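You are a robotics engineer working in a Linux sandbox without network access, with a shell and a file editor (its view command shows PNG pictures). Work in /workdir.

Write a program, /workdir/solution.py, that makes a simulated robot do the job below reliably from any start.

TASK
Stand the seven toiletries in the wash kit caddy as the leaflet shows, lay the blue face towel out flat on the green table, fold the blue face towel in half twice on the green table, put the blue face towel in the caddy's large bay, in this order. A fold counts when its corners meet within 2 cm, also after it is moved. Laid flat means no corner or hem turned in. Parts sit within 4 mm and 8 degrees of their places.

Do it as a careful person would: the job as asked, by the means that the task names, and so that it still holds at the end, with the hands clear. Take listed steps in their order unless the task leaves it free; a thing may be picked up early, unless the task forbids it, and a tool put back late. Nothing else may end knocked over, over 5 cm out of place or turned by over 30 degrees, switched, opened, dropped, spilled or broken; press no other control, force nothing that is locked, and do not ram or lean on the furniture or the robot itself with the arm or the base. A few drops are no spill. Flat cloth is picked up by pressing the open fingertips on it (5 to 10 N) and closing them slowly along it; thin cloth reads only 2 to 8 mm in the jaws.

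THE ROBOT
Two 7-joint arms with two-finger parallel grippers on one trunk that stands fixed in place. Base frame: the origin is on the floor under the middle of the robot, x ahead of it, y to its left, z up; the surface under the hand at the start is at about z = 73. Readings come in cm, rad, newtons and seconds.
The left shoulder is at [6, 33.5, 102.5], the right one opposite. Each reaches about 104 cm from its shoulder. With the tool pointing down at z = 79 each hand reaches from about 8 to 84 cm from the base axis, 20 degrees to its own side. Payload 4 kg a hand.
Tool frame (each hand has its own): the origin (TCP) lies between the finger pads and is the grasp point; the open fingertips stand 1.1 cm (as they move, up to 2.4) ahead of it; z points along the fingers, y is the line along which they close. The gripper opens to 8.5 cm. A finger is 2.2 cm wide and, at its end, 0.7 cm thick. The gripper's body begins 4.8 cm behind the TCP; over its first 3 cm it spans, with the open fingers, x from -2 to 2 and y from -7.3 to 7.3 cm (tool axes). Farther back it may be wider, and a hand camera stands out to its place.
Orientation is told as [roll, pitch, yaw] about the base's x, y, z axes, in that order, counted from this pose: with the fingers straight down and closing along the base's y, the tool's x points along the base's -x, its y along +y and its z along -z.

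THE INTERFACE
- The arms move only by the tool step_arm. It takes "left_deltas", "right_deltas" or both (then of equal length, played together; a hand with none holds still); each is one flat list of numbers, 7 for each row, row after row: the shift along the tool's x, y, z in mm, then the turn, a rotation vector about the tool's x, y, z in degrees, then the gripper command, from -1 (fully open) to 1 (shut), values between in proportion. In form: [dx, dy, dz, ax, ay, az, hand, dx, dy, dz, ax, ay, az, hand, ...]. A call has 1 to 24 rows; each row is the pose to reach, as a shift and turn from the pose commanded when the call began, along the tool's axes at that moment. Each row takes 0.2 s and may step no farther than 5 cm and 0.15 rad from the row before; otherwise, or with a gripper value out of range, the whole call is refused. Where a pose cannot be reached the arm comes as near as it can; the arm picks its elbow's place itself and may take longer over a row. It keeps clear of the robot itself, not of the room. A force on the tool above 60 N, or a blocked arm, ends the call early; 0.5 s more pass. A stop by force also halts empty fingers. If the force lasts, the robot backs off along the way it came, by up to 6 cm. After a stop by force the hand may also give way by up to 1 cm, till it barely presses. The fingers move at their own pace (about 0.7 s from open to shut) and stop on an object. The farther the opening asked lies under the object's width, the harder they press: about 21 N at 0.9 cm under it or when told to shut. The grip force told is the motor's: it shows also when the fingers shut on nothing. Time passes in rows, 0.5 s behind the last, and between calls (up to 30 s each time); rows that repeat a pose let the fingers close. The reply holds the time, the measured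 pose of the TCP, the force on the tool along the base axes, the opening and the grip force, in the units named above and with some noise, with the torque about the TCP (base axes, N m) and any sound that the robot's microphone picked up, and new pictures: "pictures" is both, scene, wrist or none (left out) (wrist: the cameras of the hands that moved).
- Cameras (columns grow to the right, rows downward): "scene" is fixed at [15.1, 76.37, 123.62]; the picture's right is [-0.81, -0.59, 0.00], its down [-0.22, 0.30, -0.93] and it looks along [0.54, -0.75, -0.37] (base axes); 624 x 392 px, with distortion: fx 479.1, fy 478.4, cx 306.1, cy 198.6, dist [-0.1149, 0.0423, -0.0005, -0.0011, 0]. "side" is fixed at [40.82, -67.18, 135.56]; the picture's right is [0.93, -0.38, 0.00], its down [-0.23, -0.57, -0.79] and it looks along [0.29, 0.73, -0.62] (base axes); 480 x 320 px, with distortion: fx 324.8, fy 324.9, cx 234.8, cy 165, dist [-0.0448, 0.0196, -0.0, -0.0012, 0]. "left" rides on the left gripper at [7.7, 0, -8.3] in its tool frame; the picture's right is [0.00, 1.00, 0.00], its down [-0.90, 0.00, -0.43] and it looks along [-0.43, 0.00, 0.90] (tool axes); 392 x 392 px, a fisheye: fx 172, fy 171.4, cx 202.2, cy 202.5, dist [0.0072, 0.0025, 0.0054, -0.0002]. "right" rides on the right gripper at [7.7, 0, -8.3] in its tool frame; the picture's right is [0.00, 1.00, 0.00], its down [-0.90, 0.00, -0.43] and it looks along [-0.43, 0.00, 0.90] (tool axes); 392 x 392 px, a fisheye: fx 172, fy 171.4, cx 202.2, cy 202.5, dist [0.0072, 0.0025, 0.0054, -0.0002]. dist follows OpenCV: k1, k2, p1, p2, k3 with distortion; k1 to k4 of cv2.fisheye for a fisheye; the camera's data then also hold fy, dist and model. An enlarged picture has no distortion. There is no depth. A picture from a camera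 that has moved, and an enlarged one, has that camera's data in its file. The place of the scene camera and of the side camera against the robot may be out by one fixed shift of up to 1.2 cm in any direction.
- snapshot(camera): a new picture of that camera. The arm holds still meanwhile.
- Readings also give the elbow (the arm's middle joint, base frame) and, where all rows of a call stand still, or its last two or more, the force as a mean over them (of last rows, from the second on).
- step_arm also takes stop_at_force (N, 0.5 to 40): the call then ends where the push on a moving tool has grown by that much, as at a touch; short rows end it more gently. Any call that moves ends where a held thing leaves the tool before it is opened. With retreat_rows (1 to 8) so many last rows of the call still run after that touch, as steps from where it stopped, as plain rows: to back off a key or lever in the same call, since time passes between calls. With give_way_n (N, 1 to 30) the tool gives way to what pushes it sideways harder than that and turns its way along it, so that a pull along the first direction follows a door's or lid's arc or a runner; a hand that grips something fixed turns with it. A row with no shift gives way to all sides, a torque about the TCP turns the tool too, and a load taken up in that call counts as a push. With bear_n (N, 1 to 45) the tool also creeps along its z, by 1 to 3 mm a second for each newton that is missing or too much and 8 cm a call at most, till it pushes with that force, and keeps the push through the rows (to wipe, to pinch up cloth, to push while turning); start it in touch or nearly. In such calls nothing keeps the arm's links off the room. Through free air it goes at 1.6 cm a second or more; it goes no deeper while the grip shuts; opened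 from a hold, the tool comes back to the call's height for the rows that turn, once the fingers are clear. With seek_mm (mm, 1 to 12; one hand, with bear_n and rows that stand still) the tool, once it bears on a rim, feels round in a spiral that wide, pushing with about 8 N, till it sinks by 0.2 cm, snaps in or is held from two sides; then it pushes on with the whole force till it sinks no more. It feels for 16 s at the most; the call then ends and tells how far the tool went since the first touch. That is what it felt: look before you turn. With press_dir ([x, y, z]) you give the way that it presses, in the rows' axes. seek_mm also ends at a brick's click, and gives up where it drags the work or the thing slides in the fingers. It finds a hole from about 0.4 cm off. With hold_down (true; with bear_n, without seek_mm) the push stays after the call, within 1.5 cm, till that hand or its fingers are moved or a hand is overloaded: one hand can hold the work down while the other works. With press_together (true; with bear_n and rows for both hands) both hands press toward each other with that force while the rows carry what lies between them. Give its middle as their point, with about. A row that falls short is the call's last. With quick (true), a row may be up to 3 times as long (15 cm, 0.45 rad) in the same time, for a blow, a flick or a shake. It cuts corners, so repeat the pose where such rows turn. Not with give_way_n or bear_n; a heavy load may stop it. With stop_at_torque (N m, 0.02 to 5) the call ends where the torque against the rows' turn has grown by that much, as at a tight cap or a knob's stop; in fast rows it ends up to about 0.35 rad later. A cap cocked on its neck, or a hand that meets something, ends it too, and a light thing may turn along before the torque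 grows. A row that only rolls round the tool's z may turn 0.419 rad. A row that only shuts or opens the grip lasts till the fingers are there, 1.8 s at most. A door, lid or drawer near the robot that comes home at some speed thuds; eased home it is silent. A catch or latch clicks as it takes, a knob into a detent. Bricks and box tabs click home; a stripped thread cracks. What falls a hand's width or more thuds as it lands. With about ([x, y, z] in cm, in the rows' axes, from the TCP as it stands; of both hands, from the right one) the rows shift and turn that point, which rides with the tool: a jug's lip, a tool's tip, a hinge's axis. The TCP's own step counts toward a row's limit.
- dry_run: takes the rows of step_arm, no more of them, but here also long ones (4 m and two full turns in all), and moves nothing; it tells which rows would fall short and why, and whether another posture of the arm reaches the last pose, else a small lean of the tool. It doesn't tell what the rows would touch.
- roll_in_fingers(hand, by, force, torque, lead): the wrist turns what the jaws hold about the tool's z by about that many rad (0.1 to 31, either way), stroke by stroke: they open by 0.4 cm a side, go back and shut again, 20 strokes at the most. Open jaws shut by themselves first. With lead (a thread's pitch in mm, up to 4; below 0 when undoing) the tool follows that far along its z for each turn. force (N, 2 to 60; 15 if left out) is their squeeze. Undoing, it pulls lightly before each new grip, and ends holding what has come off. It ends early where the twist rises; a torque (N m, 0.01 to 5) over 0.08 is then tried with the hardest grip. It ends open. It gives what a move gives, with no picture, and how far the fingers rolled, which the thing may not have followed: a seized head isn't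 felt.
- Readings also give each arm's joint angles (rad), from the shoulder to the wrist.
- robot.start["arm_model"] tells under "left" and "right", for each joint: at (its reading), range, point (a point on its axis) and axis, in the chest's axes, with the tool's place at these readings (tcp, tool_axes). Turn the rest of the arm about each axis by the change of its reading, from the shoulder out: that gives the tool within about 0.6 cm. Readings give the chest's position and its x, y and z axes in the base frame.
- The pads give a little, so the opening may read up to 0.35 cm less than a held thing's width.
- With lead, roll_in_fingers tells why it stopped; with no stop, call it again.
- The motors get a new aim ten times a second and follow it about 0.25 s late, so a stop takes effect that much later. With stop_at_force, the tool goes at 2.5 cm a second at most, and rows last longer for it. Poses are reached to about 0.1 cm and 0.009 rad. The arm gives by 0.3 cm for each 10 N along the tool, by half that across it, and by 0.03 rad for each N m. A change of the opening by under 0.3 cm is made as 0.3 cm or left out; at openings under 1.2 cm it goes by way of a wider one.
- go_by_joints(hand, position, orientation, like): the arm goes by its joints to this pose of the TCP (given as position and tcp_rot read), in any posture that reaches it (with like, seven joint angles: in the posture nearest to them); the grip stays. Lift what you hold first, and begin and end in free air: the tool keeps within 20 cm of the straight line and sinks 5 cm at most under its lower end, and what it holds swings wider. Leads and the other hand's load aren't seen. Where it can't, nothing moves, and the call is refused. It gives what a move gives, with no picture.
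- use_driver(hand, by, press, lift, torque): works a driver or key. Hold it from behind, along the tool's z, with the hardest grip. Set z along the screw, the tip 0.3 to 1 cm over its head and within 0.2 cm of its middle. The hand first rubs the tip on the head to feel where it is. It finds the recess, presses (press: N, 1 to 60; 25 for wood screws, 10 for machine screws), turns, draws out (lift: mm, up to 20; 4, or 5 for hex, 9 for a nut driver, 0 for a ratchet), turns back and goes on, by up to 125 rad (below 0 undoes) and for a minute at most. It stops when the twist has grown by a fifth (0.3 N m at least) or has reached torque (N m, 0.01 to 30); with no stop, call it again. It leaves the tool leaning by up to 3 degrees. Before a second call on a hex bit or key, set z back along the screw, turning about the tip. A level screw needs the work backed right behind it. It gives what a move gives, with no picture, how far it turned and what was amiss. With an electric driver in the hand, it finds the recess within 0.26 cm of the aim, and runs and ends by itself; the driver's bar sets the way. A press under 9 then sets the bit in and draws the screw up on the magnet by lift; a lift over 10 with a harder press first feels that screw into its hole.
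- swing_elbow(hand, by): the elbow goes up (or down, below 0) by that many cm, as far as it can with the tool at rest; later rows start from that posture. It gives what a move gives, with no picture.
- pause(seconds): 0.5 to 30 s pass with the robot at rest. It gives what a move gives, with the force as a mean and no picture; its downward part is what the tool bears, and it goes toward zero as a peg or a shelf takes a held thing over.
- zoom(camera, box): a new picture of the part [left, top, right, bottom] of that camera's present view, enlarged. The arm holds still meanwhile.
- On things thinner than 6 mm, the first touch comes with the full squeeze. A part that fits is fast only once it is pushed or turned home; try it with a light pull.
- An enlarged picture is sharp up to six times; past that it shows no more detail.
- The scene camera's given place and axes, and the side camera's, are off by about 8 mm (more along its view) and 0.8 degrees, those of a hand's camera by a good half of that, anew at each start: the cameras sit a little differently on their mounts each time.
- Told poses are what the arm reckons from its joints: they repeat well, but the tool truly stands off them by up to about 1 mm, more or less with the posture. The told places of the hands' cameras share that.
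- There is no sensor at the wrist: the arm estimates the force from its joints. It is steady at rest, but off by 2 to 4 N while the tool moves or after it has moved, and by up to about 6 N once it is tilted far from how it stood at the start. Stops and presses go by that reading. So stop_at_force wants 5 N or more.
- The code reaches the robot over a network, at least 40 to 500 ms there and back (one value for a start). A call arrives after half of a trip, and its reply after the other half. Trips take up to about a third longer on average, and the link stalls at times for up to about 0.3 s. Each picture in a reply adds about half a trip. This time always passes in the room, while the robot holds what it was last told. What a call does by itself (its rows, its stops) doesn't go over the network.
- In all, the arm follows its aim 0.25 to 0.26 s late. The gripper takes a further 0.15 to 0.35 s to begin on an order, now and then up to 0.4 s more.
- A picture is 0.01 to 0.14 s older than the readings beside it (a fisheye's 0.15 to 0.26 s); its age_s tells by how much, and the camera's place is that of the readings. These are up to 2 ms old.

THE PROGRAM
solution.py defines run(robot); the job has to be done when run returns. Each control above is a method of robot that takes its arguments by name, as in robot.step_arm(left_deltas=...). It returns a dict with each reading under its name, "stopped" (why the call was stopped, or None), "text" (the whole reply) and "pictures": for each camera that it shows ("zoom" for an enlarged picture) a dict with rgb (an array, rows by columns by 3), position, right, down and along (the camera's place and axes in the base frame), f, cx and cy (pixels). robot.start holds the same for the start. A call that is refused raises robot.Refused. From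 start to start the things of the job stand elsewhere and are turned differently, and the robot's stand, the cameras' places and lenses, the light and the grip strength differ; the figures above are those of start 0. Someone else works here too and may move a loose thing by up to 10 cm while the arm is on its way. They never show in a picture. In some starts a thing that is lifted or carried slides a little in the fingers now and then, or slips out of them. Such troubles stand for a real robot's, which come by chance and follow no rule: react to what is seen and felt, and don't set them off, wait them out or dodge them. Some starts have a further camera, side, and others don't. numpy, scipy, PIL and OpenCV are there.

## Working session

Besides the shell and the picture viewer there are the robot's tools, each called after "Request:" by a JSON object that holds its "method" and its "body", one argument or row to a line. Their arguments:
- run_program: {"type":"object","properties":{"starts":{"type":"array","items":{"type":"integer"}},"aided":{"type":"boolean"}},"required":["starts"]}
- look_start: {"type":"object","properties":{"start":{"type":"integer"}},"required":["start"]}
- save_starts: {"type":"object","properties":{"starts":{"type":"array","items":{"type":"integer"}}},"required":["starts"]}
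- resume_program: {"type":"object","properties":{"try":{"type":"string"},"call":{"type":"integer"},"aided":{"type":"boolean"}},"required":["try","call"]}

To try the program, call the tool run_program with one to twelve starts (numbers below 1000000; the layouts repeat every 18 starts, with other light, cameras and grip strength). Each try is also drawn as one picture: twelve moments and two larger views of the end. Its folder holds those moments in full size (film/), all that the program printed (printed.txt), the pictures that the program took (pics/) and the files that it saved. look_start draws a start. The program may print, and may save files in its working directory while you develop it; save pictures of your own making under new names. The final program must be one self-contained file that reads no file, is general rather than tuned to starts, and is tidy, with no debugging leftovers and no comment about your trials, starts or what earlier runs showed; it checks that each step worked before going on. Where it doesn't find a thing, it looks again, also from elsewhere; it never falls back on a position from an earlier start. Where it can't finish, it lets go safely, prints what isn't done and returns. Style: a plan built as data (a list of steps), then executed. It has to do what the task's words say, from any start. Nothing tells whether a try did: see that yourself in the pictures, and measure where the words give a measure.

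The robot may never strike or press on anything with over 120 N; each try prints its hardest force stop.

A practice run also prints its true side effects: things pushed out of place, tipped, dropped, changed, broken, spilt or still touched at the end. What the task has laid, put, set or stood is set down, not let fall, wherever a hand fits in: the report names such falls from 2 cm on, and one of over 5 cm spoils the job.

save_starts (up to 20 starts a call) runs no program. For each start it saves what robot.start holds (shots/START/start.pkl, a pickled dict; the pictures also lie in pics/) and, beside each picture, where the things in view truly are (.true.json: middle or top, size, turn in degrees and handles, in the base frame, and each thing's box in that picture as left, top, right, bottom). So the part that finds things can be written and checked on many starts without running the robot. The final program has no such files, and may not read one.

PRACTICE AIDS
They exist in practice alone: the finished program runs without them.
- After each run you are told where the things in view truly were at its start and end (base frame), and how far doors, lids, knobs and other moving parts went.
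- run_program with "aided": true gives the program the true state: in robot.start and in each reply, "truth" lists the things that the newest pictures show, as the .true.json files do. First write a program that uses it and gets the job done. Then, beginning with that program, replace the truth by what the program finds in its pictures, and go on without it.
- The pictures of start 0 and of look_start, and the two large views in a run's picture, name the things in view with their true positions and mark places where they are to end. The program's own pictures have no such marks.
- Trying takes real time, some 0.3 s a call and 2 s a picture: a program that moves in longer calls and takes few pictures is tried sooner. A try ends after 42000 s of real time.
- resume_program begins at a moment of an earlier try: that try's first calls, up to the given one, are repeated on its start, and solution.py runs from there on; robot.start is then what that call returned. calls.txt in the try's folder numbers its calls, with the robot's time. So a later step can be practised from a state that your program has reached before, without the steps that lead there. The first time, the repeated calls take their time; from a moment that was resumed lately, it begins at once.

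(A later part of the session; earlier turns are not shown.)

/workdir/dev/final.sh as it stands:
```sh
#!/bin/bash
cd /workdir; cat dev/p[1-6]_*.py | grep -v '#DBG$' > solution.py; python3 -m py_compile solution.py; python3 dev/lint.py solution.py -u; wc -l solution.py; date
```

Request:
{"method": "run_program", "body": {
  "starts": [347,313,317,335,322,327,301,304,345,348,349,350],
  "aided": true
}}

```text
start 347: the program ran to its end; ended at 883 s after 600 calls; force stops 0; side effects: none; picture: runs/026_start347/film.png
truly, at the start (base frame, cm): wash kit caddy middle [58.3, -27.0, 74.2], turned -90.0 degrees; shampoo bottle middle [36.6, -33.6, 77.4], turned -1.0 degrees; cologne bottle middle [44.3, -41.9, 77.4], turned 39.0 degrees; mouthwash bottle middle [67.0, -42.8, 76.9], turned 49.0 degrees; lotion bottle middle [37.2, -41.4, 77.0], turned -69.0 degrees; soap box middle [35.0, -5.3, 76.6], turned 148.0 degrees; toothpaste box middle [36.0, -16.1, 78.2], turned -170.0 degrees; talc box middle [50.7, -42.9, 76.8], turned 161.0 degrees; blue face towel middle [52.0, 4.5, 74.8], its own corners [[51.5, 6.2, 73.3], [43.2, 0.3, 75.7], [60.4, -6.6, 73.3], [57.8, 18.4, 73.5]], 43% lying open; green table top [64.7, 22.0, 73.0], turned -90.0 degrees; caddy's large bay top [63.1, -27.0, 73.4], turned -90.0 degrees; price block middle [36.2, 20.0, 75.0], turned -90.0 degrees; red plug middle [44.2, -52.2, 73.5], turned 0.0 degrees; orange plug middle [39.6, -52.2, 73.5], turned 0.0 degrees; green plug middle [35.2, -52.1, 73.6], turned 0.0 degrees; blue plug middle [48.7, -63.5, 73.6], turned 0.0 degrees
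truly, at the end (base frame, cm): wash kit caddy middle [58.3, -27.0, 74.2], turned -90.0 degrees; shampoo bottle middle [51.4, -20.4, 77.8], turned 9.0 degrees; cologne bottle middle [51.4, -24.8, 77.8], turned -4.0 degrees; mouthwash bottle middle [51.4, -29.3, 77.3], turned 51.0 degrees; lotion bottle middle [51.4, -33.7, 77.4], turned -67.0 degrees; soap box middle [46.3, -21.3, 77.0], turned -90.0 degrees; toothpaste box middle [46.2, -27.6, 78.7], turned -90.0 degrees; talc box middle [46.1, -32.9, 77.3], turned -90.0 degrees; blue face towel middle [63.4, -26.6, 74.7], its own corners [[69.3, -34.3, 74.6], [69.1, -34.7, 73.8], [69.4, -33.4, 73.7], [69.2, -33.8, 75.4]], 26% lying open; green table top [64.7, 22.0, 73.0], turned -90.0 degrees; caddy's large bay top [63.1, -27.0, 73.4], turned -90.0 degrees; red plug middle [44.2, -52.2, 73.5], turned 0.0 degrees; blue plug middle [48.7, -63.5, 73.6], turned 0.0 degrees; orange plug middle [39.6, -52.2, 73.5], turned 0.0 degrees; red lead middle [44.2, -65.4, 73.3]; green plug middle [35.2, -52.1, 73.6], turned 0.0 degrees
all steps are done

start 313: the program ran to its end; ended at 799 s after 559 calls; force stops 0; side effects: none; picture: runs/026_start313/film.png
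truly, at the start (base frame, cm): wash kit caddy middle [53.3, -22.0, 74.2], turned -90.0 degrees; shampoo bottle middle [49.2, -36.3, 77.4], turned -49.0 degrees; cologne bottle middle [32.7, -12.3, 77.4], turned 33.0 degrees; mouthwash bottle middle [27.9, -31.3, 76.9], turned 169.0 degrees; lotion bottle middle [35.5, -37.4, 77.0], turned -63.0 degrees; soap box middle [34.1, -29.9, 76.6], turned -82.0 degrees; toothpaste box middle [33.5, -18.9, 78.2], turned 113.0 degrees; talc box middle [33.1, 7.1, 76.8], turned 122.0 degrees; blue face towel middle [45.9, 9.2, 74.7], its own corners [[44.8, 10.5, 73.4], [36.7, 3.6, 75.1], [54.8, -1.8, 73.3], [52.9, 23.4, 73.5]], 44% lying open; green table top [59.7, 27.0, 73.0], turned -90.0 degrees; caddy's large bay top [58.1, -22.0, 73.4], turned -90.0 degrees; price block middle [31.2, 25.0, 75.0], turned -90.0 degrees; red plug middle [39.2, -47.2, 73.5], turned 0.0 degrees; orange plug middle [34.6, -47.2, 73.5], turned 0.0 degrees; green plug middle [30.2, -47.1, 73.6], turned 0.0 degrees; wash kit leaflet middle [80.5, -19.0, 86.3], turned -89.0 degrees
truly, at the end (base frame, cm): wash kit caddy middle [53.3, -22.0, 74.2], turned -90.0 degrees; shampoo bottle middle [46.4, -15.4, 77.8], turned -47.0 degrees; cologne bottle middle [46.4, -20.0, 77.8], turned 50.0 degrees; mouthwash bottle middle [46.4, -24.5, 77.3], turned 79.0 degrees; lotion bottle middle [46.5, -28.9, 77.4], turned -61.0 degrees; soap box middle [41.2, -16.4, 77.0], turned 90.0 degrees; toothpaste box middle [41.1, -22.6, 78.6], turned 90.0 degrees; talc box middle [41.1, -28.1, 77.2], turned 90.0 degrees; blue face towel middle [58.6, -22.0, 74.7], its own corners [[64.9, -29.2, 74.8], [64.6, -29.7, 74.2], [64.8, -29.4, 73.7], [65.3, -28.1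, 75.9]], 25% lying open; green table top [59.7, 27.0, 73.0], turned -90.0 degrees; caddy's large bay top [58.1, -22.0, 73.4], turned -90.0 degrees; red plug middle [39.2, -47.2, 73.5], turned 0.0 degrees; blue plug middle [43.7, -58.6, 73.6], turned 0.0 degrees; orange plug middle [34.6, -47.2, 73.5], turned 0.0 degrees; yellow t-shirt middle [46.9, 48.0, 75.2], its own corners (two of the hem, then the upper outer ends) [[41.9, 45.7, 73.3], [47.3, 48.6, 73.2], [50.1, 41.8, 73.1], [42.5, 59.5, 73.1]], the middle of its top edge [51.4, 51.5, 73.2], 22% lying open; red lead middle [39.2, -60.4, 73.3]
all steps are done

start 317: the program ran to its end; ended at 758 s after 533 calls; force stops 0; side effects: none; picture: runs/026_start317/film.png
truly, at the start (base frame, cm): wash kit caddy middle [61.2, -27.8, 74.2], turned -91.0 degrees; shampoo bottle middle [41.6, -20.9, 77.4], turned -126.0 degrees; cologne bottle middle [43.1, -37.7, 77.4], turned 136.0 degrees; mouthwash bottle middle [46.6, -43.7, 76.9], turned 43.0 degrees; lotion bottle middle [64.1, -43.2, 77.0], turned -110.0 degrees; soap box middle [47.3, -13.2, 76.6], turned 159.0 degrees; toothpaste box middle [40.8, 7.6, 78.2], turned -100.0 degrees; talc box middle [40.9, -5.8, 76.8], turned 71.0 degrees; blue face towel middle [63.6, 0.5, 74.8], its own corners [[62.7, 2.5, 73.3], [53.7, -3.5, 75.1], [70.8, -11.8, 73.3], [72.8, 12.2, 73.3]], 41% lying open; green table top [69.7, 22.0, 73.0], turned -90.0 degrees; caddy's large bay top [66.0, -27.9, 73.4], turned -91.0 degrees; price block middle [41.2, 20.0, 75.0], turned -90.0 degrees; red plug middle [49.2, -52.2, 73.5], turned 0.0 degrees; orange plug middle [44.6, -52.2, 73.5], turned 0.0 degrees; green plug middle [40.2, -52.1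, 73.6], turned 0.0 degrees; blue plug middle [53.7, -63.6, 73.6], turned 0.0 degrees
truly, at the end (base frame, cm): wash kit caddy middle [61.2, -27.7, 74.2], turned -91.0 degrees; shampoo bottle middle [54.6, -21.0, 77.8], turned -126.0 degrees; cologne bottle middle [54.4, -25.4, 77.8], turned 136.0 degrees; mouthwash bottle middle [54.3, -29.8, 77.3], turned 44.0 degrees; lotion bottle middle [54.2, -34.2, 77.4], turned -109.0 degrees; soap box middle [49.3, -21.8, 77.0], turned -91.0 degrees; toothpaste box middle [49.1, -28.0, 78.7], turned -92.0 degrees; talc box middle [49.1, -33.3, 77.2], turned 89.0 degrees; blue face towel middle [66.2, -27.9, 74.7], its own corners [[71.8, -36.1, 74.5], [71.1, -36.2, 73.7], [71.7, -35.0, 73.7], [72.1, -34.8, 75.4]], 26% lying open; green table top [69.7, 22.0, 73.0], turned -90.0 degrees; caddy's large bay top [66.0, -27.9, 73.4], turned -91.0 degrees; red plug middle [49.2, -52.2, 73.5], turned 0.0 degrees; blue plug middle [53.7, -63.6, 73.6], turned 0.0 degrees; orange plug middle [44.6, -52.2, 73.5], turned 0.0 degrees; red lead middle [49.2, -65.4, 73.3]; green plug middle [40.2, -52.1, 73.6], turned 0.0 degrees
all steps are done

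start 335: the program ran to its end; ended at 766 s after 530 calls; force stops 0; side effects: none; picture: runs/026_start335/film.png
truly, at the start (base frame, cm): wash kit caddy middle [61.2, -27.8, 74.2], turned -91.0 degrees; shampoo bottle middle [41.6, -20.9, 77.4], turned -126.0 degrees; cologne bottle middle [43.1, -37.7, 77.4], turned 136.0 degrees; mouthwash bottle middle [46.6, -43.7, 76.9], turned 43.0 degrees; lotion bottle middle [64.1, -43.2, 77.0], turned -110.0 degrees; soap box middle [47.3, -13.2, 76.6], turned 159.0 degrees; toothpaste box middle [40.8, 7.6, 78.2], turned -100.0 degrees; talc box middle [40.9, -5.8, 76.8], turned 71.0 degrees; blue face towel middle [63.6, 0.5, 74.8], its own corners [[62.7, 2.5, 73.3], [53.7, -3.5, 75.1], [70.8, -11.8, 73.3], [72.8, 12.2, 73.3]], 41% lying open; green table top [69.7, 22.0, 73.0], turned -90.0 degrees; caddy's large bay top [66.0, -27.9, 73.4], turned -91.0 degrees; price block middle [41.2, 20.0, 75.0], turned -90.0 degrees; yellow t-shirt middle [56.9, 43.0, 75.2], its own corners (two of the hem, then the upper outer ends) [[51.9, 40.6, 73.3], [57.3, 43.6, 73.2], [60.1, 36.8, 73.1], [52.5, 54.5, 73.1]], the middle of its top edge [61.4, 46.5, 73.2], 22% lying open; red plug middle [49.2, -52.2, 73.5], turned 0.0 degrees; orange plug middle [44.6, -52.2, 73.5], turned 0.0 degrees; green plug middle [40.2, -52.1, 73.6], turned 0.0 degrees
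truly, at the end (base frame, cm): wash kit caddy middle [61.2, -27.8, 74.2], turned -91.0 degrees; shampoo bottle middle [54.5, -21.1, 77.8], turned -126.0 degrees; cologne bottle middle [54.3, -25.5, 77.8], turned 136.0 degrees; mouthwash bottle middle [54.4, -29.9, 77.3], turned 43.0 degrees; lotion bottle middle [54.3, -34.3, 77.4], turned -109.0 degrees; soap box middle [49.3, -21.9, 77.0], turned -91.0 degrees; toothpaste box middle [49.1, -28.1, 78.6], turned -91.0 degrees; talc box middle [49.0, -33.5, 77.2], turned 89.0 degrees; blue face towel middle [66.2, -27.8, 74.8], its own corners [[71.5, -36.6, 74.0], [71.2, -35.9, 73.7], [71.8, -34.7, 73.7], [71.8, -35.3, 75.5]], 26% lying open; green table top [69.7, 22.0, 73.0], turned -90.0 degrees; caddy's large bay top [66.0, -27.9, 73.4], turned -91.0 degrees; red plug middle [49.2, -52.2, 73.5], turned 0.0 degrees; blue plug middle [53.7, -63.6, 73.6], turned 0.0 degrees; orange plug middle [44.6, -52.2, 73.5], turned 0.0 degrees; red lead middle [49.2, -65.4, 73.3]; green plug middle [40.2, -52.1, 73.6], turned 0.0 degrees
all steps are done

start 322: the program ran to its end; ended at 775 s after 517 calls; force stops 0; side effects: none; picture: runs/026_start322/film.png
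truly, at the start (base frame, cm): wash kit caddy middle [63.7, -26.0, 74.2], turned -89.0 degrees; shampoo bottle middle [42.2, -27.5, 77.4], turned 37.0 degrees; cologne bottle middle [48.6, -40.3, 77.4], turned 114.0 degrees; mouthwash bottle middle [59.6, -40.8, 76.9], turned -61.0 degrees; lotion bottle middle [70.3, -40.2, 77.0], turned 5.0 degrees; soap box middle [42.3, -16.4, 76.6], turned 85.0 degrees; toothpaste box middle [40.8, -33.6, 78.2], turned 6.0 degrees; talc box middle [46.6, 1.3, 76.8], turned 51.0 degrees; blue face towel middle [62.4, 3.3, 74.8], its own corners [[61.7, 6.0, 73.3], [52.0, -4.1, 75.0], [64.9, -8.6, 73.3], [72.3, 14.2, 73.3]], 42% lying open; green table top [69.7, 22.0, 73.0], turned -90.0 degrees; caddy's large bay top [68.5, -25.9, 73.4], turned -89.0 degrees; price block middle [41.2, 20.0, 75.0], turned -90.0 degrees; red plug middle [49.2, -52.2, 73.5], turned 0.0 degrees; orange plug middle [44.6, -52.2, 73.5], turned 0.0 degrees; green plug middle [40.2, -52.1, 73.6], turned 0.0 degrees; blue plug middle [53.7, -63.5, 73.6], turned 0.0 degrees
truly, at the end (base frame, cm): wash kit caddy middle [63.7, -26.0, 74.2], turned -89.0 degrees; shampoo bottle middle [56.7, -19.4, 77.8], turned 17.0 degrees; cologne bottle middle [56.8, -23.9, 77.8], turned 116.0 degrees; mouthwash bottle middle [56.8, -28.5, 77.3], turned -58.0 degrees; lotion bottle middle [56.9, -32.9, 77.4], turned 8.0 degrees; soap box middle [51.6, -20.6, 77.0], turned 90.0 degrees; toothpaste box middle [51.6, -26.8, 78.6], turned 90.0 degrees; talc box middle [51.7, -32.1, 77.2], turned 90.0 degrees; blue face towel middle [69.2, -26.4, 74.7], its own corners [[75.7, -34.2, 74.7], [75.4, -34.5, 74.1], [74.9, -34.0, 73.7], [75.2, -32.7, 75.8]], 26% lying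 open; green table top [69.7, 22.0, 73.0], turned -90.0 degrees; caddy's large bay top [68.5, -25.9, 73.4], turned -89.0 degrees; red plug middle [49.2, -52.2, 73.5], turned 0.0 degrees; blue plug middle [53.7, -63.5, 73.6], turned 0.0 degrees; orange plug middle [44.6, -52.2, 73.5], turned 0.0 degrees; red lead middle [49.2, -65.4, 73.3]; green plug middle [40.2, -52.1, 73.6], turned 0.0 degrees
all steps are done

start 327: the program ran to its end; ended at 964 s after 672 calls; force stops 0; side effects: none; picture: runs/026_start327/film.png
truly, at the start (base frame, cm): wash kit caddy middle [58.4, -29.1, 74.2], turned -93.0 degrees; shampoo bottle middle [68.4, -43.4, 77.4], turned -44.0 degrees; cologne bottle middle [44.8, -13.1, 77.4], turned 26.0 degrees; mouthwash bottle middle [38.1, -22.8, 76.9], turned -10.0 degrees; lotion bottle middle [32.4, -44.2, 77.0], turned -16.0 degrees; soap box middle [33.1, -13.0, 76.6], turned 93.0 degrees; toothpaste box middle [34.6, -36.3, 78.2], turned -118.0 degrees; talc box middle [40.7, 2.2, 76.8], turned -25.0 degrees; blue face towel middle [59.9, 7.0, 74.7], its own corners [[59.0, 8.7, 73.3], [49.3, 3.5, 74.7], [66.5, -6.6, 73.3], [70.2, 18.6, 73.5]], 46% lying open; green table top [64.7, 22.0, 73.0], turned -90.0 degrees; caddy's large bay top [63.2, -29.4, 73.4], turned -93.0 degrees; red plug middle [44.2, -52.2, 73.5], turned 0.0 degrees; price block middle [36.2, 20.0, 75.0], turned -90.0 degrees; orange plug middle [39.6, -52.2, 73.5], turned 0.0 degrees; green plug middle [35.2, -52.1, 73.6], turned 0.0 degrees; blue plug middle [48.7, -63.6, 73.6], turned 0.0 degrees
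truly, at the end (base frame, cm): wash kit caddy middle [58.5, -29.1, 74.2], turned -93.0 degrees; shampoo bottle middle [52.0, -22.1, 77.8], turned 148.0 degrees; cologne bottle middle [51.7, -26.6, 77.8], turned 24.0 degrees; mouthwash bottle middle [51.5, -31.0, 77.3], turned -11.0 degrees; lotion bottle middle [51.2, -35.5, 77.4], turned -17.0 degrees; soap box middle [46.7, -22.7, 77.0], turned 86.0 degrees; toothpaste box middle [46.3, -28.9, 78.6], turned -93.0 degrees; talc box middle [45.9, -34.3, 77.2], turned 87.0 degrees; blue face towel middle [63.5, -29.4, 74.8], its own corners [[68.5, -38.4, 74.2], [68.7, -37.2, 74.0], [69.1, -36.4, 73.7], [68.7, -37.0, 75.8]], 26% lying open; green table top [64.7, 22.0, 73.0], turned -90.0 degrees; caddy's large bay top [63.3, -29.4, 73.4], turned -93.0 degrees; blue plug middle [48.7, -63.6, 73.6], turned 0.0 degrees; red plug middle [44.2, -52.2, 73.5], turned 0.0 degrees; red lead middle [44.2, -65.4, 73.3]; orange plug middle [39.6, -52.2, 73.5], turned 0.0 degrees; green plug middle [35.2, -52.1, 73.6], turned 0.0 degrees
all steps are done

start 301: the program ran to its end; ended at 840 s after 566 calls; force stops 0; side effects: none; picture: runs/026_start301/film.png
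truly, at the start (base frame, cm): wash kit caddy middle [58.3, -17.0, 74.2], turned -90.0 degrees; shampoo bottle middle [35.5, -17.2, 77.4], turned 69.0 degrees; cologne bottle middle [35.9, -27.2, 77.4], turned -114.0 degrees; mouthwash bottle middle [63.0, -34.3, 76.9], turned 104.0 degrees; lotion bottle middle [56.6, -31.7, 77.0], turned 16.0 degrees; soap box middle [48.7, -1.5, 76.6], turned 179.0 degrees; toothpaste box middle [39.1, 5.0, 78.2], turned 166.0 degrees; talc box middle [40.0, -10.5, 76.8], turned 120.0 degrees; blue face towel middle [56.7, 13.3, 74.9], its own corners [[55.7, 14.7, 73.3], [47.4, 8.4, 74.5], [65.0, 1.4, 73.3], [65.0, 25.3, 73.6]], 41% lying open; green table top [64.7, 32.0, 73.0], turned -90.0 degrees; caddy's large bay top [63.1, -17.0, 73.4], turned -90.0 degrees; price block middle [36.2, 30.0, 75.0], turned -90.0 degrees; red plug middle [44.2, -42.2, 73.5], turned 0.0 degrees; yellow t-shirt middle [51.9, 53.0, 75.2], its own corners (two of the hem, then the upper outer ends) [[46.9, 50.7, 73.3], [52.3, 53.6, 73.2], [55.1, 46.8, 73.1], [47.5, 64.5, 73.1]], the middle of its top edge [56.4, 56.5, 73.2], 22% lying open; orange plug middle [39.6, -42.2, 73.5], turned 0.0 degrees; wash kit leaflet middle [85.4, -12.8, 86.3], turned -86.0 degrees
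truly, at the end (base frame, cm): wash kit caddy middle [58.0, -17.4, 74.2], turned -92.0 degrees; shampoo bottle middle [51.3, -10.6, 77.8], turned 69.0 degrees; cologne bottle middle [51.1, -15.0, 77.8], turned -113.0 degrees; mouthwash bottle middle [51.1, -19.5, 77.3], turned 74.0 degrees; lotion bottle middle [50.9, -23.9, 77.4], turned 17.0 degrees; soap box middle [46.1, -11.4, 77.0], turned -92.0 degrees; toothpaste box middle [45.9, -17.6, 78.7], turned -92.0 degrees; talc box middle [45.7, -23.0, 77.3], turned 88.0 degrees; blue face towel middle [62.9, -17.0, 74.7], its own corners [[68.6, -24.8, 74.8], [68.6, -24.7, 74.2], [68.4, -24.6, 73.7], [69.4, -23.4, 76.1]], 26% lying open; green table top [64.7, 32.0, 73.0], turned -90.0 degrees; caddy's large bay top [62.8, -17.5, 73.4], turned -92.0 degrees; red plug middle [44.2, -42.2, 73.5], turned 0.0 degrees; blue plug middle [48.7, -53.6, 73.6], turned 0.0 degrees; orange plug middle [39.6, -42.2, 73.5], turned 0.0 degrees; red lead middle [44.2, -55.4, 73.3]; green plug middle [35.2, -42.1, 73.6], turned 0.0 degrees
all steps are done

start 304: the program ran to its end; ended at 798 s after 581 calls; force stops 0; side effects: none; picture: runs/026_start304/film.png
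truly, at the start (base frame, cm): wash kit caddy middle [63.7, -26.0, 74.2], turned -89.0 degrees; shampoo bottle middle [42.2, -27.5, 77.4], turned 37.0 degrees; cologne bottle middle [48.6, -40.3, 77.4], turned 114.0 degrees; mouthwash bottle middle [59.6, -40.8, 76.9], turned -61.0 degrees; lotion bottle middle [70.3, -40.3, 77.0], turned 5.0 degrees; soap box middle [42.3, -16.4, 76.6], turned 85.0 degrees; toothpaste box middle [40.8, -33.6, 78.2], turned 6.0 degrees; talc box middle [46.6, 1.3, 76.8], turned 51.0 degrees; blue face towel middle [62.4, 3.3, 74.8], its own corners [[61.7, 6.0, 73.3], [52.0, -4.2, 75.0], [64.9, -8.7, 73.3], [72.3, 14.2, 73.3]], 42% lying open; green table top [69.7, 22.0, 73.0], turned -90.0 degrees; caddy's large bay top [68.5, -25.9, 73.4], turned -89.0 degrees; price block middle [41.2, 20.0, 75.0], turned -90.0 degrees; orange plug middle [44.6, -52.2, 73.5], turned 0.0 degrees; red plug middle [49.2, -52.2, 73.5], turned 0.0 degrees; green plug middle [40.2, -52.1, 73.6], turned 0.0 degrees
truly, at the end (base frame, cm): wash kit caddy middle [63.7, -26.0, 74.2], turned -89.0 degrees; shampoo bottle middle [56.8, -19.4, 77.8], turned 18.0 degrees; cologne bottle middle [56.8, -23.9, 77.8], turned 117.0 degrees; mouthwash bottle middle [57.0, -28.4, 77.3], turned -58.0 degrees; lotion bottle middle [57.0, -32.8, 77.4], turned 8.0 degrees; soap box middle [51.5, -20.6, 77.0], turned 91.0 degrees; toothpaste box middle [51.6, -26.8, 78.6], turned 91.0 degrees; talc box middle [51.7, -32.1, 77.2], turned 91.0 degrees; blue face towel middle [68.6, -26.1, 74.7], its own corners [[74.6, -33.9, 74.8], [74.2, -33.8, 74.2], [74.1, -33.7, 73.7], [75.3, -32.3, 75.7]], 25% lying open; green table top [69.7, 22.0, 73.0], turned -90.0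 degrees; caddy's large bay top [68.5, -25.9, 73.4], turned -89.0 degrees; red plug middle [49.2, -52.2, 73.5], turned 0.0 degrees; blue plug middle [53.7, -63.6, 73.6], turned 0.0 degrees; orange plug middle [44.6, -52.2, 73.5], turned 0.0 degrees; red lead middle [49.2, -65.4, 73.3]; green plug middle [40.2, -52.1, 73.6], turned 0.0 degrees
all steps are done

start 345: the program ran to its end; ended at 1099 s after 678 calls; force stops 0; side effects: none; picture: runs/026_start345/film.png
truly, at the start (base frame, cm): wash kit caddy middle [58.4, -29.1, 74.2], turned -93.0 degrees; shampoo bottle middle [68.4, -43.4, 77.4], turned -44.0 degrees; cologne bottle middle [44.8, -13.1, 77.4], turned 26.0 degrees; mouthwash bottle middle [38.1, -22.8, 76.9], turned -10.0 degrees; lotion bottle middle [32.4, -44.2, 77.0], turned -16.0 degrees; soap box middle [33.1, -13.0, 76.6], turned 93.0 degrees; toothpaste box middle [34.6, -36.3, 78.2], turned -118.0 degrees; talc box middle [40.7, 2.2, 76.8], turned -25.0 degrees; blue face towel middle [59.9, 7.0, 74.7], its own corners [[59.0, 8.7, 73.3], [49.3, 3.5, 74.7], [66.5, -6.6, 73.3], [70.2, 18.6, 73.5]], 46% lying open; green table top [64.7, 22.0, 73.0], turned -90.0 degrees; caddy's large bay top [63.2, -29.4, 73.4], turned -93.0 degrees; price block middle [36.2, 20.0, 75.0], turned -90.0 degrees; red plug middle [44.2, -52.2, 73.5], turned 0.0 degrees; orange plug middle [39.6, -52.2, 73.5], turned 0.0 degrees; green plug middle [35.2, -52.1, 73.6], turned 0.0 degrees; blue plug middle [48.7, -63.6, 73.6], turned 0.0 degrees
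truly, at the end (base frame, cm): wash kit caddy middle [58.5, -29.1, 74.2], turned -93.0 degrees; shampoo bottle middle [60.2, -47.1, 74.4], turned 85.0 degrees; cologne bottle middle [51.7, -26.6, 77.8], turned 25.0 degrees; mouthwash bottle middle [51.5, -31.0, 77.3], turned -11.0 degrees; lotion bottle middle [51.2, -35.5, 77.4], turned -17.0 degrees; soap box middle [46.6, -22.8, 77.0], turned 86.0 degrees; toothpaste box middle [46.3, -28.9, 78.6], turned -94.0 degrees; talc box middle [46.0, -34.3, 77.2], turned 87.0 degrees; blue face towel middle [64.1, -29.9, 74.8], its own corners [[69.4, -38.3, 74.7], [68.7, -38.6, 73.7], [69.7, -36.8, 73.7], [69.4, -38.1, 75.6]], 26% lying open; green table top [64.7, 22.0, 73.0], turned -90.0 degrees; caddy's large bay top [63.2, -29.4, 73.4], turned -93.0 degrees; blue plug middle [48.7, -63.6, 73.6], turned 0.0 degrees; red plug middle [44.2, -52.2, 73.5], turned 0.0 degrees; red lead middle [44.2, -65.4, 73.3]; orange plug middle [39.6, -52.2, 73.5], turned 0.0 degrees; green plug middle [35.2, -52.1, 73.6], turned 0.0 degrees
not done: stand the shampoo bottle in the caddy

start 348: the program ran to its end; ended at 920 s after 607 calls; force stops 0; side effects: none; picture: runs/026_start348/film.png
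truly, at the start (base frame, cm): wash kit caddy middle [63.3, -32.0, 74.2], turned -90.0 degrees; shampoo bottle middle [44.3, -32.8, 77.4], turned -42.0 degrees; cologne bottle middle [39.4, -41.2, 77.4], turned 7.0 degrees; mouthwash bottle middle [71.7, -45.9, 76.9], turned 12.0 degrees; lotion bottle middle [45.2, -43.7, 77.0], turned -156.0 degrees; soap box middle [45.2, -11.3, 76.6], turned 144.0 degrees; toothpaste box middle [43.0, -17.0, 78.2], turned -163.0 degrees; talc box middle [43.0, -21.8, 76.8], turned 161.0 degrees; blue face towel middle [61.6, 0.7, 74.6], its own corners [[60.7, 2.2, 73.3], [52.3, -3.8, 75.3], [69.8, -10.9, 73.3], [69.3, 14.8, 73.5]], 45% lying open; green table top [69.7, 17.0, 73.0], turned -90.0 degrees; caddy's large bay top [68.1, -32.0, 73.4], turned -90.0 degrees; price block middle [41.2, 15.0, 75.0], turned -90.0 degrees; red plug middle [49.2, -57.2, 73.5], turned 0.0 degrees; orange plug middle [44.6, -57.2, 73.5], turned 0.0 degrees; green plug middle [40.2, -57.1, 73.6], turned 0.0 degrees; yellow t-shirt middle [56.9, 38.0, 75.2], its own corners (two of the hem, then the upper outer ends) [[51.9, 35.6, 73.3], [57.3, 38.6, 73.2], [60.1, 31.8, 73.1], [52.5, 49.5, 73.1]], the middle of its top edge [61.4, 41.5, 73.2], 22% lying open
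truly, at the end (base frame, cm): wash kit caddy middle [63.3, -32.0, 74.2], turned -90.0 degrees; shampoo bottle middle [56.5, -25.4, 77.8], turned -40.0 degrees; cologne bottle middle [56.4, -30.0, 77.8], turned -21.0 degrees; mouthwash bottle middle [56.4, -34.5, 77.3], turned 14.0 degrees; lotion bottle middle [56.4, -38.9, 77.4], turned -150.0 degrees; soap box middle [51.2, -26.4, 77.0], turned -90.0 degrees; toothpaste box middle [51.1, -32.6, 78.6], turned -90.0 degrees; talc box middle [51.1, -38.1, 77.2], turned -90.0 degrees; blue face towel middle [68.2, -31.7, 74.9], its own corners [[75.2, -37.9, 74.6], [73.5, -39.8, 74.2], [73.5, -38.2, 73.7], [74.9, -37.5, 75.7]], 26% lying open; green table top [69.7, 17.0, 73.0], turned -90.0 degrees; caddy's large bay top [68.1, -32.0, 73.4], turned -90.0 degrees; red plug middle [49.2, -57.2, 73.5], turned 0.0 degrees; blue plug middle [53.7, -68.6, 73.6], turned 0.0 degrees; orange plug middle [44.6, -57.2, 73.5], turned 0.0 degrees; red lead middle [49.2, -70.4, 73.3]; green plug middle [40.2, -57.1, 73.6], turned 0.0 degrees
all steps are done

start 349: the program ran to its end; ended at 978 s after 560 calls; force stops 0; side effects: none; picture: runs/026_start349/film.png
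truly, at the start (base frame, cm): wash kit caddy middle [53.3, -22.0, 74.2], turned -90.0 degrees; shampoo bottle middle [49.2, -36.3, 77.4], turned -49.0 degrees; cologne bottle middle [32.7, -12.3, 77.4], turned 33.0 degrees; mouthwash bottle middle [27.9, -31.3, 76.9], turned 169.0 degrees; lotion bottle middle [35.5, -37.4, 77.0], turned -63.0 degrees; soap box middle [34.1, -29.9, 76.6], turned -82.0 degrees; toothpaste box middle [33.5, -18.9, 78.2], turned 113.0 degrees; talc box middle [33.1, 7.1, 76.8], turned 122.0 degrees; blue face towel middle [45.9, 9.2, 74.7], its own corners [[44.8, 10.5, 73.4], [36.7, 3.6, 75.1], [54.8, -1.8, 73.3], [52.9, 23.4, 73.5]], 44% lying open; green table top [59.7, 27.0, 73.0], turned -90.0 degrees; caddy's large bay top [58.1, -22.0, 73.4], turned -90.0 degrees; red plug middle [39.2, -47.2, 73.5], turned 0.0 degrees; wash kit leaflet middle [80.5, -19.0, 86.3], turned -89.0 degrees; orange plug middle [34.6, -47.2, 73.5], turned 0.0 degrees; blue plug middle [43.7, -58.6, 73.6], turned 0.0 degrees; price block middle [31.2, 25.0, 75.0], turned -90.0 degrees
truly, at the end (base frame, cm): wash kit caddy middle [53.3, -22.0, 74.2], turned -90.0 degrees; shampoo bottle middle [46.4, -15.3, 77.8], turned -47.0 degrees; cologne bottle middle [46.4, -19.9, 77.8], turned 50.0 degrees; mouthwash bottle middle [46.4, -24.4, 77.3], turned 83.0 degrees; lotion bottle middle [46.5, -28.7, 77.4], turned -62.0 degrees; soap box middle [41.2, -16.4, 77.0], turned 90.0 degrees; toothpaste box middle [41.2, -22.6, 78.6], turned 90.0 degrees; talc box middle [41.1, -28.0, 77.2], turned 90.0 degrees; blue face towel middle [58.2, -22.1, 74.7], its own corners [[64.6, -29.4, 74.6], [64.8, -29.3, 73.9], [65.1, -28.2, 73.7], [64.4, -29.0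, 75.9]], 26% lying open; green table top [59.7, 27.0, 73.0], turned -90.0 degrees; caddy's large bay top [58.1, -22.0, 73.4], turned -90.0 degrees; red plug middle [39.2, -47.2, 73.5], turned 0.0 degrees; blue plug middle [43.7, -58.6, 73.6], turned 0.0 degrees; orange plug middle [34.6, -47.2, 73.5], turned 0.0 degrees; yellow t-shirt middle [46.9, 48.0, 75.2], its own corners (two of the hem, then the upper outer ends) [[41.9, 45.7, 73.3], [47.3, 48.6, 73.2], [50.1, 41.8, 73.1], [42.5, 59.5, 73.1]], the middle of its top edge [51.4, 51.5, 73.2], 22% lying open; red lead middle [39.2, -60.4, 73.3]
all steps are done

start 350: the program ran to its end; ended at 1000 s after 594 calls; force stops 0; side effects: none; picture: runs/026_start350/film.png
truly, at the start (base frame, cm): wash kit caddy middle [59.0, -26.5, 74.2], turned -93.0 degrees; shampoo bottle middle [33.8, -31.2, 77.4], turned -143.0 degrees; cologne bottle middle [43.6, -41.6, 77.4], turned -38.0 degrees; mouthwash bottle middle [39.4, -19.7, 76.9], turned 1.0 degrees; lotion bottle middle [50.6, -42.6, 77.0], turned 1.0 degrees; soap box middle [38.1, -9.8, 76.6], turned 73.0 degrees; toothpaste box middle [33.8, -24.3, 78.2], turned -179.0 degrees; talc box middle [40.1, -35.9, 76.8], turned 21.0 degrees; blue face towel middle [50.4, 1.6, 74.7], its own corners [[49.8, 4.4, 73.4], [40.3, -5.2, 75.8], [52.6, -10.2, 73.3], [60.4, 12.4, 73.3]], 41% lying open; green table top [64.7, 22.0, 73.0], turned -90.0 degrees; caddy's large bay top [63.8, -26.7, 73.4], turned -93.0 degrees; price block middle [36.2, 20.0, 75.0], turned -90.0 degrees; red plug middle [44.2, -52.2, 73.5], turned 0.0 degrees; orange plug middle [39.6, -52.2, 73.5], turned 0.0 degrees; green plug middle [35.2, -52.1,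 73.6], turned 0.0 degrees; wash kit leaflet middle [86.2, -20.6, 86.3], turned -90.0 degrees
truly, at the end (base frame, cm): wash kit caddy middle [59.0, -26.5, 74.2], turned -93.0 degrees; shampoo bottle middle [52.4, -19.5, 77.8], turned -145.0 degrees; cologne bottle middle [52.2, -24.0, 77.8], turned -76.0 degrees; mouthwash bottle middle [52.0, -28.5, 77.3], turned 0.0 degrees; lotion bottle middle [51.7, -33.0, 77.4], turned 0.0 degrees; soap box middle [47.1, -20.3, 77.0], turned 87.0 degrees; toothpaste box middle [46.9, -26.4, 78.6], turned -93.0 degrees; talc box middle [46.5, -31.8, 77.2], turned 87.0 degrees; blue face towel middle [63.6, -26.2, 74.8], its own corners [[68.9, -34.2, 75.0], [68.3, -34.7, 74.2], [69.0, -34.2, 73.7], [68.8, -33.2, 75.6]], 26% lying open; green table top [64.7, 22.0, 73.0], turned -90.0 degrees; caddy's large bay top [63.8, -26.7, 73.4], turned -93.0 degrees; red plug middle [44.2, -52.2, 73.5], turned 0.0 degrees; blue plug middle [48.7, -63.6, 73.6], turned 0.0 degrees; orange plug middle [39.6, -52.2, 73.5], turned 0.0 degrees; red lead middle [44.2, -65.4, 73.3]; green plug middle [35.2, -52.1, 73.6], turned 0.0 degrees
all steps are done
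```

```bash
cd /workdir; dev/final.sh >/dev/null; for s in 347 313 317 335 322 327 301 304 345 348 349 350; do echo == $s; grep -h '^SQ' runs/026_start$s/log.txt | sed -e 's/^SQ //' -e 's/  */ /g' -e 's/\[ /[/g' -e 's/ \]/]/g' -e 's/ 73\.[0-9]\]/]/g' -e 's/stroke right/>R/' -e 's/stroke left/>L/' -e 's/BAY at([^)]*)//' -e 's/F. after//' | awk '/^>/{printf "%s ", $0; next}{print}'; done
```

```text
== 347
F1 s0.6 c2 [69.3 -12.8] c3 [68.9 15.6 74.] L [1.3 -1.2 0.5] R [-0.2 -0.8 1.4] 74.9
>L [-2.2 1.3] 4 z 73.65 73.64  c2 [70. -11.3] c3 [66.5 16.9 74.1] L [1.6 -1. 0.2] R [-0.1 -0.8 1.4] 74.9
F2 [69.9 -11.] [0.1 -0.8 0.7] [0.2 -0.4 1.5] [-1. -0.4 2.] max 1.2 76.0
>R [1.8 0.1] 4 z 74.46 74.29  [71.5 -10.9] [0.1 -0.7 0.7] [0.2 -0.4 1.4] [-0.9 -0.3 1.9] max 1.1 75.9
BAY [69.2 -33.4] [-0.4 -1.3 0.1] [-0.1 -0.9 0.9] [-0.9 -0.5 1.6] max 1.36 77.3
>R [0. 2.5] 7 z 74.77 74.54  [69.3 -33.3] [-0.1 -0.6 0.5] [0.3 0.9 1.3] [-0.5 1.6 2.] max 2.24 77.0
>R [0. -2.5] 7 z 74.77 74.54  [69.3 -33.4] [-0.3 -1.2 0.1] [-0.2 -0.9 0.9] [-1. -0.6 1.6] max 1.24 76.9
>R [-2 0] 7 z 74.77 74.55  [69.2 -33.4] [-0.6 -1.3 0.1] [-0.6 -0.9 0.9] [-1.8 -0.6 1.6] max 1.9 77.0
>R [2 0] 7 z 74.77 74.49  [69.4 -33.4] [-0.3 -1.3 0.1] [-0.1 -0.9 0.9] [-0.2 -0.4 1.7] max 1.33 76.7
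== 313
F1 s0.6 c2 [65.2 -6.7] c3 [66.5 21.7] L [0.3 -1. 1.3] R [-0.1 -0.6 0.8] 74.8
>L [-0.2 0.9] 4 z 73.67 73.65  c2 [65.6 -6.1] c3 [66. 22.6] L [0.5 -0.9 1.2] R [-0.1 -0.6 0.8] 74.7
F2 [65.8 -5.9] [-0.1 -0.6 0.6] [0. -0.6 1.2] [-0.4 0. 2.3] max 0.72 76.3
>R [0.4 -0.8] 4 z 74.57 74.5  [66.1 -6.7] [-0.1 -0.5 0.6] [0. -0.6 1.1] [-0.4 0. 2.3] max 0.72 76.2
BAY [64.8 -29.4] [-0.4 -0.7 0.3] [-0.1 -0.3 1.] [-0.1 0.6 2.2] max 1.33 77.6
>R [0. 2.5] 7 z 74.75 74.56  [64.8 -29.2] [-0.4 -0.1 0.6] [-0.2 1. 1.3] [-0.3 2.2 2.2] max 2.3 77.0
>R [0. -2.5] 7 z 74.71 74.52  [64.8 -29.4] [-0.2 -0.2 0.5] [-0.2 0.1 1.2] [0. 0.9 2.4] max 1.12 77.0
>R [-2 0] 7 z 74.73 74.61  [64.7 -29.4] [-1.1 -0.2 0.5] [-1.3 0. 1.2] [-1.5 0.9 2.2] max 1.75 77.2
>R [2 0] 7 z 74.78 74.56  [64.8 -29.4] [-0.2 -0.3 0.5] [0.1 0.2 1.1] [0.5 1.3 2.2] max 1.75 76.9
== 317
F1 s0.6 c2 [75.9 -11.3] c3 [76.4 17.1] L [0.8 -1. 0.8] R [-0.1 -0.7 1.5] 74.9
>L [-1.2 0.9] 4 z 73.58 73.55  c2 [76.2 -10.6] c3 [75.1 18.] L [1. -1. 0.6] R [-0.1 -0.7 1.5] 74.8
F2 [76.3 -10.7] [0.1 -0.7 0.5] [0.2 -1.3 1.1] [-0.5 -0.5 1.8] max 1.32 76.0
BAY [71.6 -35.4] [-0.3 -0.6 0.4] [0.1 -0.5 1.] [0. 0.7 1.9] max 1.33 77.3
>R [0. 2.5] 7 z 74.7 74.49  [71.6 -34.9] [0. 0.2 0.6] [0.5 0.7 1.1] [0.4 2.1 2.] max 2.14 77.2
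>R [0. -2.5] 7 z 74.78 74.52  [71.6 -35.] [-0.6 -1. 0.1] [-0.1 -1.1 0.7] [-0.2 0. 1.7] max 1.17 77.2
>R [-2 0] 7 z 74.73 74.53  [71.6 -35.] [-0.8 -1.1 0.1] [-0.3 -1. 0.8] [-0.8 0.5 1.9] max 1.6 77.3
>R [2 0] 7 z 74.76 74.47  [71.7 -35.] [-0.6 -1.2 0.] [0.1 -1.1 0.8] [0.4 0.2 1.7] max 1.72 77.0
== 335
F1 s0.6 c2 [76.1 -12.3] c3 [75.6 16.1] L [0.8 -0.8 1.2] R [-0.2 -0.8 1.3] 74.9
>L [-1.2 0.5] 4 z 73.65 73.65  c2 [76.3 -11.9] c3 [74.4 16.6] L [0.9 -0.8 0.9] R [-0.2 -0.8 1.3] 74.8
F2 [76.3 -12.2] [-0.1 -0.7 0.5] [0.3 -1.6 1.] [-0.5 -0.3 2.] max 1.63 76.1
BAY [71.6 -34.9] [-0.2 -0.7 0.3] [0.2 -1.3 0.6] [-0.1 0. 2.1] max 1.33 77.4
>R [0. 2.5] 7 z 74.81 74.59  [71.7 -34.7] [0. 0. 0.6] [0.8 0.1 1.] [0.3 1.8 2.] max 1.82 77.0
>R [0. -2.5] 7 z 74.75 74.58  [71.7 -34.8] [-0.6 -1.1 0.] [-0.3 -1.8 0.3] [-0.2 -0.5 1.9] max 1.82 77.2
>R [-2 0] 7 z 74.79 74.58  [71.7 -34.8] [-1.1 -1. 0.] [-0.9 -1.7 0.3] [-1. -0.3 2.1] max 1.92 77.1
>R [2 0] 7 z 74.68 74.54  [71.8 -34.7] [-0.6 -1.2 0.] [-0.3 -1.9 0.3] [0. -0.6 1.8] max 1.92 77.1
== 322
F1 s0.3 c2 [75.9 -11.] c3 [76.4 17.5] L [0.9 -0.7 1.2] R [-0.1 -0.4 1.3] 74.8
F2 [76. -10.7] [0.1 -0.5 0.6] [0. -1.4 1.2] [-0.5 -0.2 2.1] max 1.4 76.1
BAY [74.8 -33.9] [0.1 -0.4 0.5] [0.3 -0.3 1.1] [0. 1.1 2.] max 1.5 77.4
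>R [0. 2.5] 4 z 74.93 74.8  [74.8 -33.9] [0. -0.1 0.6] [0.2 1.1 1.3] [-0.5 2.9 2.] max 3.04 76.9
>R [0. -2.5] 4 z 74.75 74.59  [74.8 -34.] [0.1 -0.5 0.5] [0. -0.3 1.1] [-0.2 1.1 2.1] max 1.63 77.1
>R [-2 0] 4 z 74.74 74.68  [74.8 -34.] [-0.3 -0.5 0.4] [-0.5 -0.4 1.] [-1.5 1.1 2.1] max 2.0 77.3
>R [2 0] 4 z 74.71 74.61  [74.9 -34.] [0.5 -0.5 0.4] [0.8 -0.2 1.] [0.3 1.3 2.1] max 1.81 76.8
== 327
F1 s0.3 c2 [71. -12.8] c3 [70.9 15.6] L [0.5 -0.4 0.9] R [-0.2 -0.4 1.5] 74.8
F2 [71.1 -12.6] [-0.1 -0.4 0.6] [0. -1.3 1.5] [-0.2 0. 2.2] max 1.32 76.3
BAY [69. -36.3] [-0.2 -0.7 0.4] [-0.4 -1.5 0.8] [-0.2 0. 2.2] max 1.55 77.5
>R [0. 2.5] 7 z 74.79 74.52  [69. -35.9] [-0.1 -0.2 0.5] [-0.1 -0.4 1.2] [-0.1 1.1 2.1] max 1.5 76.8
>R [0. -2.5] 7 z 74.76 74.47  [69.1 -36.3] [-0.4 -1. 0.3] [-0.6 -2.1 0.5] [-0.3 -0.8 2.2] max 2.18 76.9
>R [-2 0] 7 z 74.69 74.57  [69. -36.4] [-1.7 -0.9 0.3] [-2.1 -2.1 0.5] [-2.2 -0.8 2.1] max 2.97 77.4
>R [2 0] 7 z 74.82 74.52  [69.1 -36.4] [-0.4 -0.8 0.3] [-0.6 -2. 0.5] [-0.4 -0.6 2.1] max 2.09 76.5
== 301
F1 s0.3 c2 [69.7 -1.3] c3 [69.4 27.3] L [0.3 -0.5 1.] R [0. -0.1 1.3] 75.0
F2 [69.6 -2.] [0.1 -0.1 0.7] [0. -0.1 1.5] [-0.1 1. 2.5] max 1.12 76.2
>R [-0.2 -2.6] 4 z 74.47 74.25  [68.9 -4.7] [0.1 -0.1 0.7] [0.1 -0.1 1.4] [0.1 0.9 2.4] max 1.0 75.9
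BAY [68.5 -24.6] [0.1 -0.7 0.4] [0.2 -0.7 1.] [0.4 0.6 2.5] max 1.33 76.9
>R [0. 2.5] 7 z 74.73 74.4  [68.5 -24.5] [0. 0.6 0.6] [0.2 0.8 1.3] [0.3 2.1 2.4] max 2.12 76.9
>R [0. -2.5] 7 z 74.55 74.4  [68.5 -24.6] [0.2 -0.2 0.5] [0.3 -0.2 1.1] [0.7 0.9 2.4] max 1.21 76.7
>R [-2 0] 7 z 74.57 74.46  [68.2 -24.6] [-0.2 0.1 0.6] [-1. -0.3 1.2] [-0.8 0.8 2.5] max 1.13 76.9
>R [2 0] 7 z 74.76 74.42  [68.4 -24.6] [0.2 -0.1 0.5] [0.2 -0.2 1.1] [1. 1.2 2.4] max 1.61 76.9
== 304
F1 s0.3 c2 [75.3 -10.7] c3 [75.7 17.6] L [0.2 -0.5 1.2] R [-0.1 -0.4 1.4] 75.0
F2 [75.3 -11.1] [0.1 -0.4 0.6] [0.2 -0.8 1.2] [0.2 0.4 1.9] max 1.2 75.9
>R [-0.9 -1.7] 4 z 74.53 74.4  [74.1 -12.8] [0. -0.4 0.6] [0.1 -0.8 1.2] [0.2 0.4 1.9] max 1.2 75.9
BAY [74.2 -33.9] [0.4 0.4 0.5] [0.5 -0.1 1.] [0.6 1.1 2.3] max 1.25 77.5
>R [0. 2.5] 4 z 74.93 74.68  [74.2 -33.6] [0.7 1.6 0.6] [0.5 1.3 1.1] [0.4 2.4 2.4] max 2.43 76.9
>R [0. -2.5] 4 z 74.89 74.67  [74.2 -33.7] [0.4 0.4 0.5] [-0.1 -0.4 0.9] [0.4 1. 2.] max 1.49 77.1
>R [-2 0] 4 z 74.83 74.76  [74. -33.6] [-0.7 0.1 0.6] [-1.3 -0.5 1.] [-0.9 0.8 2.1] max 1.39 77.6
>R [2 0] 4 z 74.86 74.69  [74.1 -33.7] [0.1 -0.1 0.5] [0.5 -0.2 1.1] [1.2 1.4 2.] max 1.86 77.2
== 345
F1 s1.3 c2 [71.5 -13.3] c3 [71.3 15.] L [0.7 -1.6 0.8] R [-0.5 -1.1 0.5] 74.8
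>L [-1. 2.1] 4 z 73.62 73.56  c2 [72.1 -11.5] c3 [69.9 17.1] L [0.9 -1.5 0.8] R [-0.4 -1.1 0.5] 74.7
F2 [72.2 -11.8] [-0.4 -1.1 0.4] [0. -0.5 1.6] [-0.6 -0.5 2.1] max 1.17 76.2
>R [0.9 0.3] 4 z 74.39 74.3  [73. -11.4] [-0.4 -1.1 0.4] [0. -0.5 1.5] [-0.6 -0.5 2.1] max 1.17 76.0
BAY [69.4 -36.7] [-0.9 -1.4 0.] [-0.2 -0.8 1.1] [-0.6 -0.5 1.9] max 1.66 77.4
>R [0. 2.5] 7 z 74.61 74.51  [69.5 -36.6] [-0.7 -0.7 0.3] [-0.3 0.2 1.3] [-0.5 0.7 1.9] max 1.41 77.4
>R [0. -2.5] 7 z 74.58 74.49  [69.5 -36.9] [-1. -1.7 0.] [-0.5 -1.5 1.] [-0.4 -1.1 2.1] max 1.97 77.4
>R [-2 0] 7 z 74.7 74.52  [69.5 -36.9] [-1.9 -1.7 0.] [-1.6 -1.6 1.] [-2. -1.3 1.9] max 2.55 77.5
>R [2 0] 7 z 74.75 74.48  [69.7 -36.8] [-1. -1.8 0.] [-0.3 -1.5 1.] [-0.3 -1.3 1.9] max 2.06 77.0
== 348
F1 s1.3 c2 [77.6 -16.2] c3 [75.2 12.2] L [1.8 -1.6 0.5] R [-0.8 -1.6 0.3] 74.9
>R [1.4 0.] 4 z 73.66 73.64  c2 [78.9 -16.] c3 [75. 12.3 74.] L [1.9 -1.6 0.4] R [-0.6 -1.5 0.2] 75.0
>L [-2.2 1.4] 4 z 73.73 73.7  c2 [79.5 -14.2] c3 [72.4 13.6] L [2.2 -1.4 0.2] R [-0.5 -1.7 0.2] 74.9
F2 [79.8 -16.6] [-0.5 -1.7 0.1] [0.5 0.3 1.5] [-1.4 -0.2 2.] max 2.24 76.4
>R [2.6 -0.3] 4 z 74.39 74.2  [80.1 -16.8] [0. -1.4 0.6] [1.7 0.3 3.7] [0.1 -0.1 3.8] max 2.4 77.1
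BAY [73.7 -38.] [-0.4 -1.7 0.2] [1.4 0.3 0.9] [0. 0.3 2.1] max 2.69 78.0
>R [0. 2.5] 4 z 75.12 74.72  [73.6 -37.9] [0.2 -0.8 0.5] [1.7 1.7 0.9] [0.3 2.1 1.9] max 2.92 77.8
>R [0. -2.5] 4 z 74.84 74.67  [73.9 -38.1] [0. -1.5 0.4] [1.5 0.3 0.9] [0.2 0.3 2.1] max 2.34 77.6
>R [-2 0] 4 z 74.76 74.67  [73. -38.2] [-0.1 -1.5 0.4] [1. 0.3 1.2] [-0.4 0.4 2.1] max 2.11 77.8
>R [2 0] 4 z 75.03 74.71  [73.5 -38.2] [0. -1.6 0.5] [1.7 0.3 0.9] [1.4 0.7 2.] max 2.69 77.2
== 349
F1 s1.3 c2 [68. 6.9] c3 [68.4 35.4] L [1.1 -2. 1.2] R [0. -1.1 1.1] 75.0
>L [-1.4 2.2] 4 z 73.69 73.69  c2 [69. 9.] c3 [66.5 37.6] L [1.4 -1.9 1.] R [0. -1.1 1.1] 74.8
F2 [69. 9.] [0.2 -1.2 0.6] [-0.1 -1. 1.4] [-1. -1.2 2.3] max 1.56 76.2
>R [1.8 1.9] 4 z 74.55 74.45  [70.8 11.1] [0.2 -1.1 0.6] [0. -1. 1.4] [-0.9 -1.2 2.4] max 1.5 76.0
BAY [65. -28.2] [0.1 -0.4 0.5] [0. -0.6 1.] [-0.6 -0.5 2.4] max 0.78 77.3
>R [0. 2.5] 7 z 74.72 74.49  [65.1 -28.1] [0.2 0.3 0.5] [-0.1 0.2 1.2] [-1.3 0.4 2.1] max 1.5 77.0
>R [0. -2.5] 7 z 74.89 74.64  [65.1 -28.2] [-0.1 -1. 0.3] [-0.3 -1.2 0.9] [-0.8 -1.1 2.2] max 1.36 77.1
>R [-2 0] 7 z 74.69 74.54  [65.1 -28.3] [-0.9 -0.9 0.3] [-1.8 -1.2 1.] [-2.6 -1.2 2.1] max 2.86 77.3
>R [2 0] 7 z 74.88 74.6  [65.1 -28.2] [-0.3 -1.1 0.2] [-0.5 -1.2 0.9] [-0.7 -0.8 2.2] max 1.3 77.1
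== 350
F1 s1.3 c2 [73.4 -10.4] c3 [71.8 17.5] L [1.5 -1.3 0.1] R [-0.4 -1.8 1.] 74.9
>R [0.6 0.] 4 z 73.69 73.64  c2 [73.8 -10.4] c3 [71.8 17.6] L [1.5 -1.3 0.1] R [-0.4 -1.7 0.7] 74.9
>L [-2.3 1.3] 4 z 73.56 73.55  c2 [74.3 -9.] c3 [69.1 18.9] L [1.8 -1.1 0.1] R [-0.2 -1.6 0.8] 74.8
F2 [74.3 -8.5] [-0.2 -1.7 0.6] [0.1 -0.8 1.5] [-1.1 -0.5 1.9] max 1.71 76.7
>R [2. 0.3] 4 z 74.56 74.35  [76.2 -8.1] [-0.1 -1.6 0.6] [0.2 -0.8 1.5] [-1. -0.5 1.9] max 1.6 76.5
BAY [69. -34.1] [-0.8 -1.1 0.2] [0. -0.3 1.2] [-0.6 0.6 1.9] max 1.71 77.8
>R [0. 2.5] 4 z 74.9 74.64  [69. -34.] [-0.4 -0.3 0.6] [0.3 1.3 1.4] [-0.5 2.4 2.] max 2.7 77.4
>R [0. -2.5] 4 z 74.84 74.64  [69. -34.1] [-0.4 -0.6 0.5] [-0.3 0. 1.3] [-0.7 0.7 1.9] max 1.33 77.5
>R [-2 0] 4 z 74.93 74.75  [68.9 -34.2] [-0.6 -0.5 0.5] [-0.7 0. 1.3] [-1.5 1. 1.9] max 1.8 77.6
>R [2 0] 4 z 74.93 74.72  [69. -34.2] [-0.7 -0.5 0.5] [-0.1 0. 1.3] [-0.2 1. 1.9] max 1.58 77.3
```

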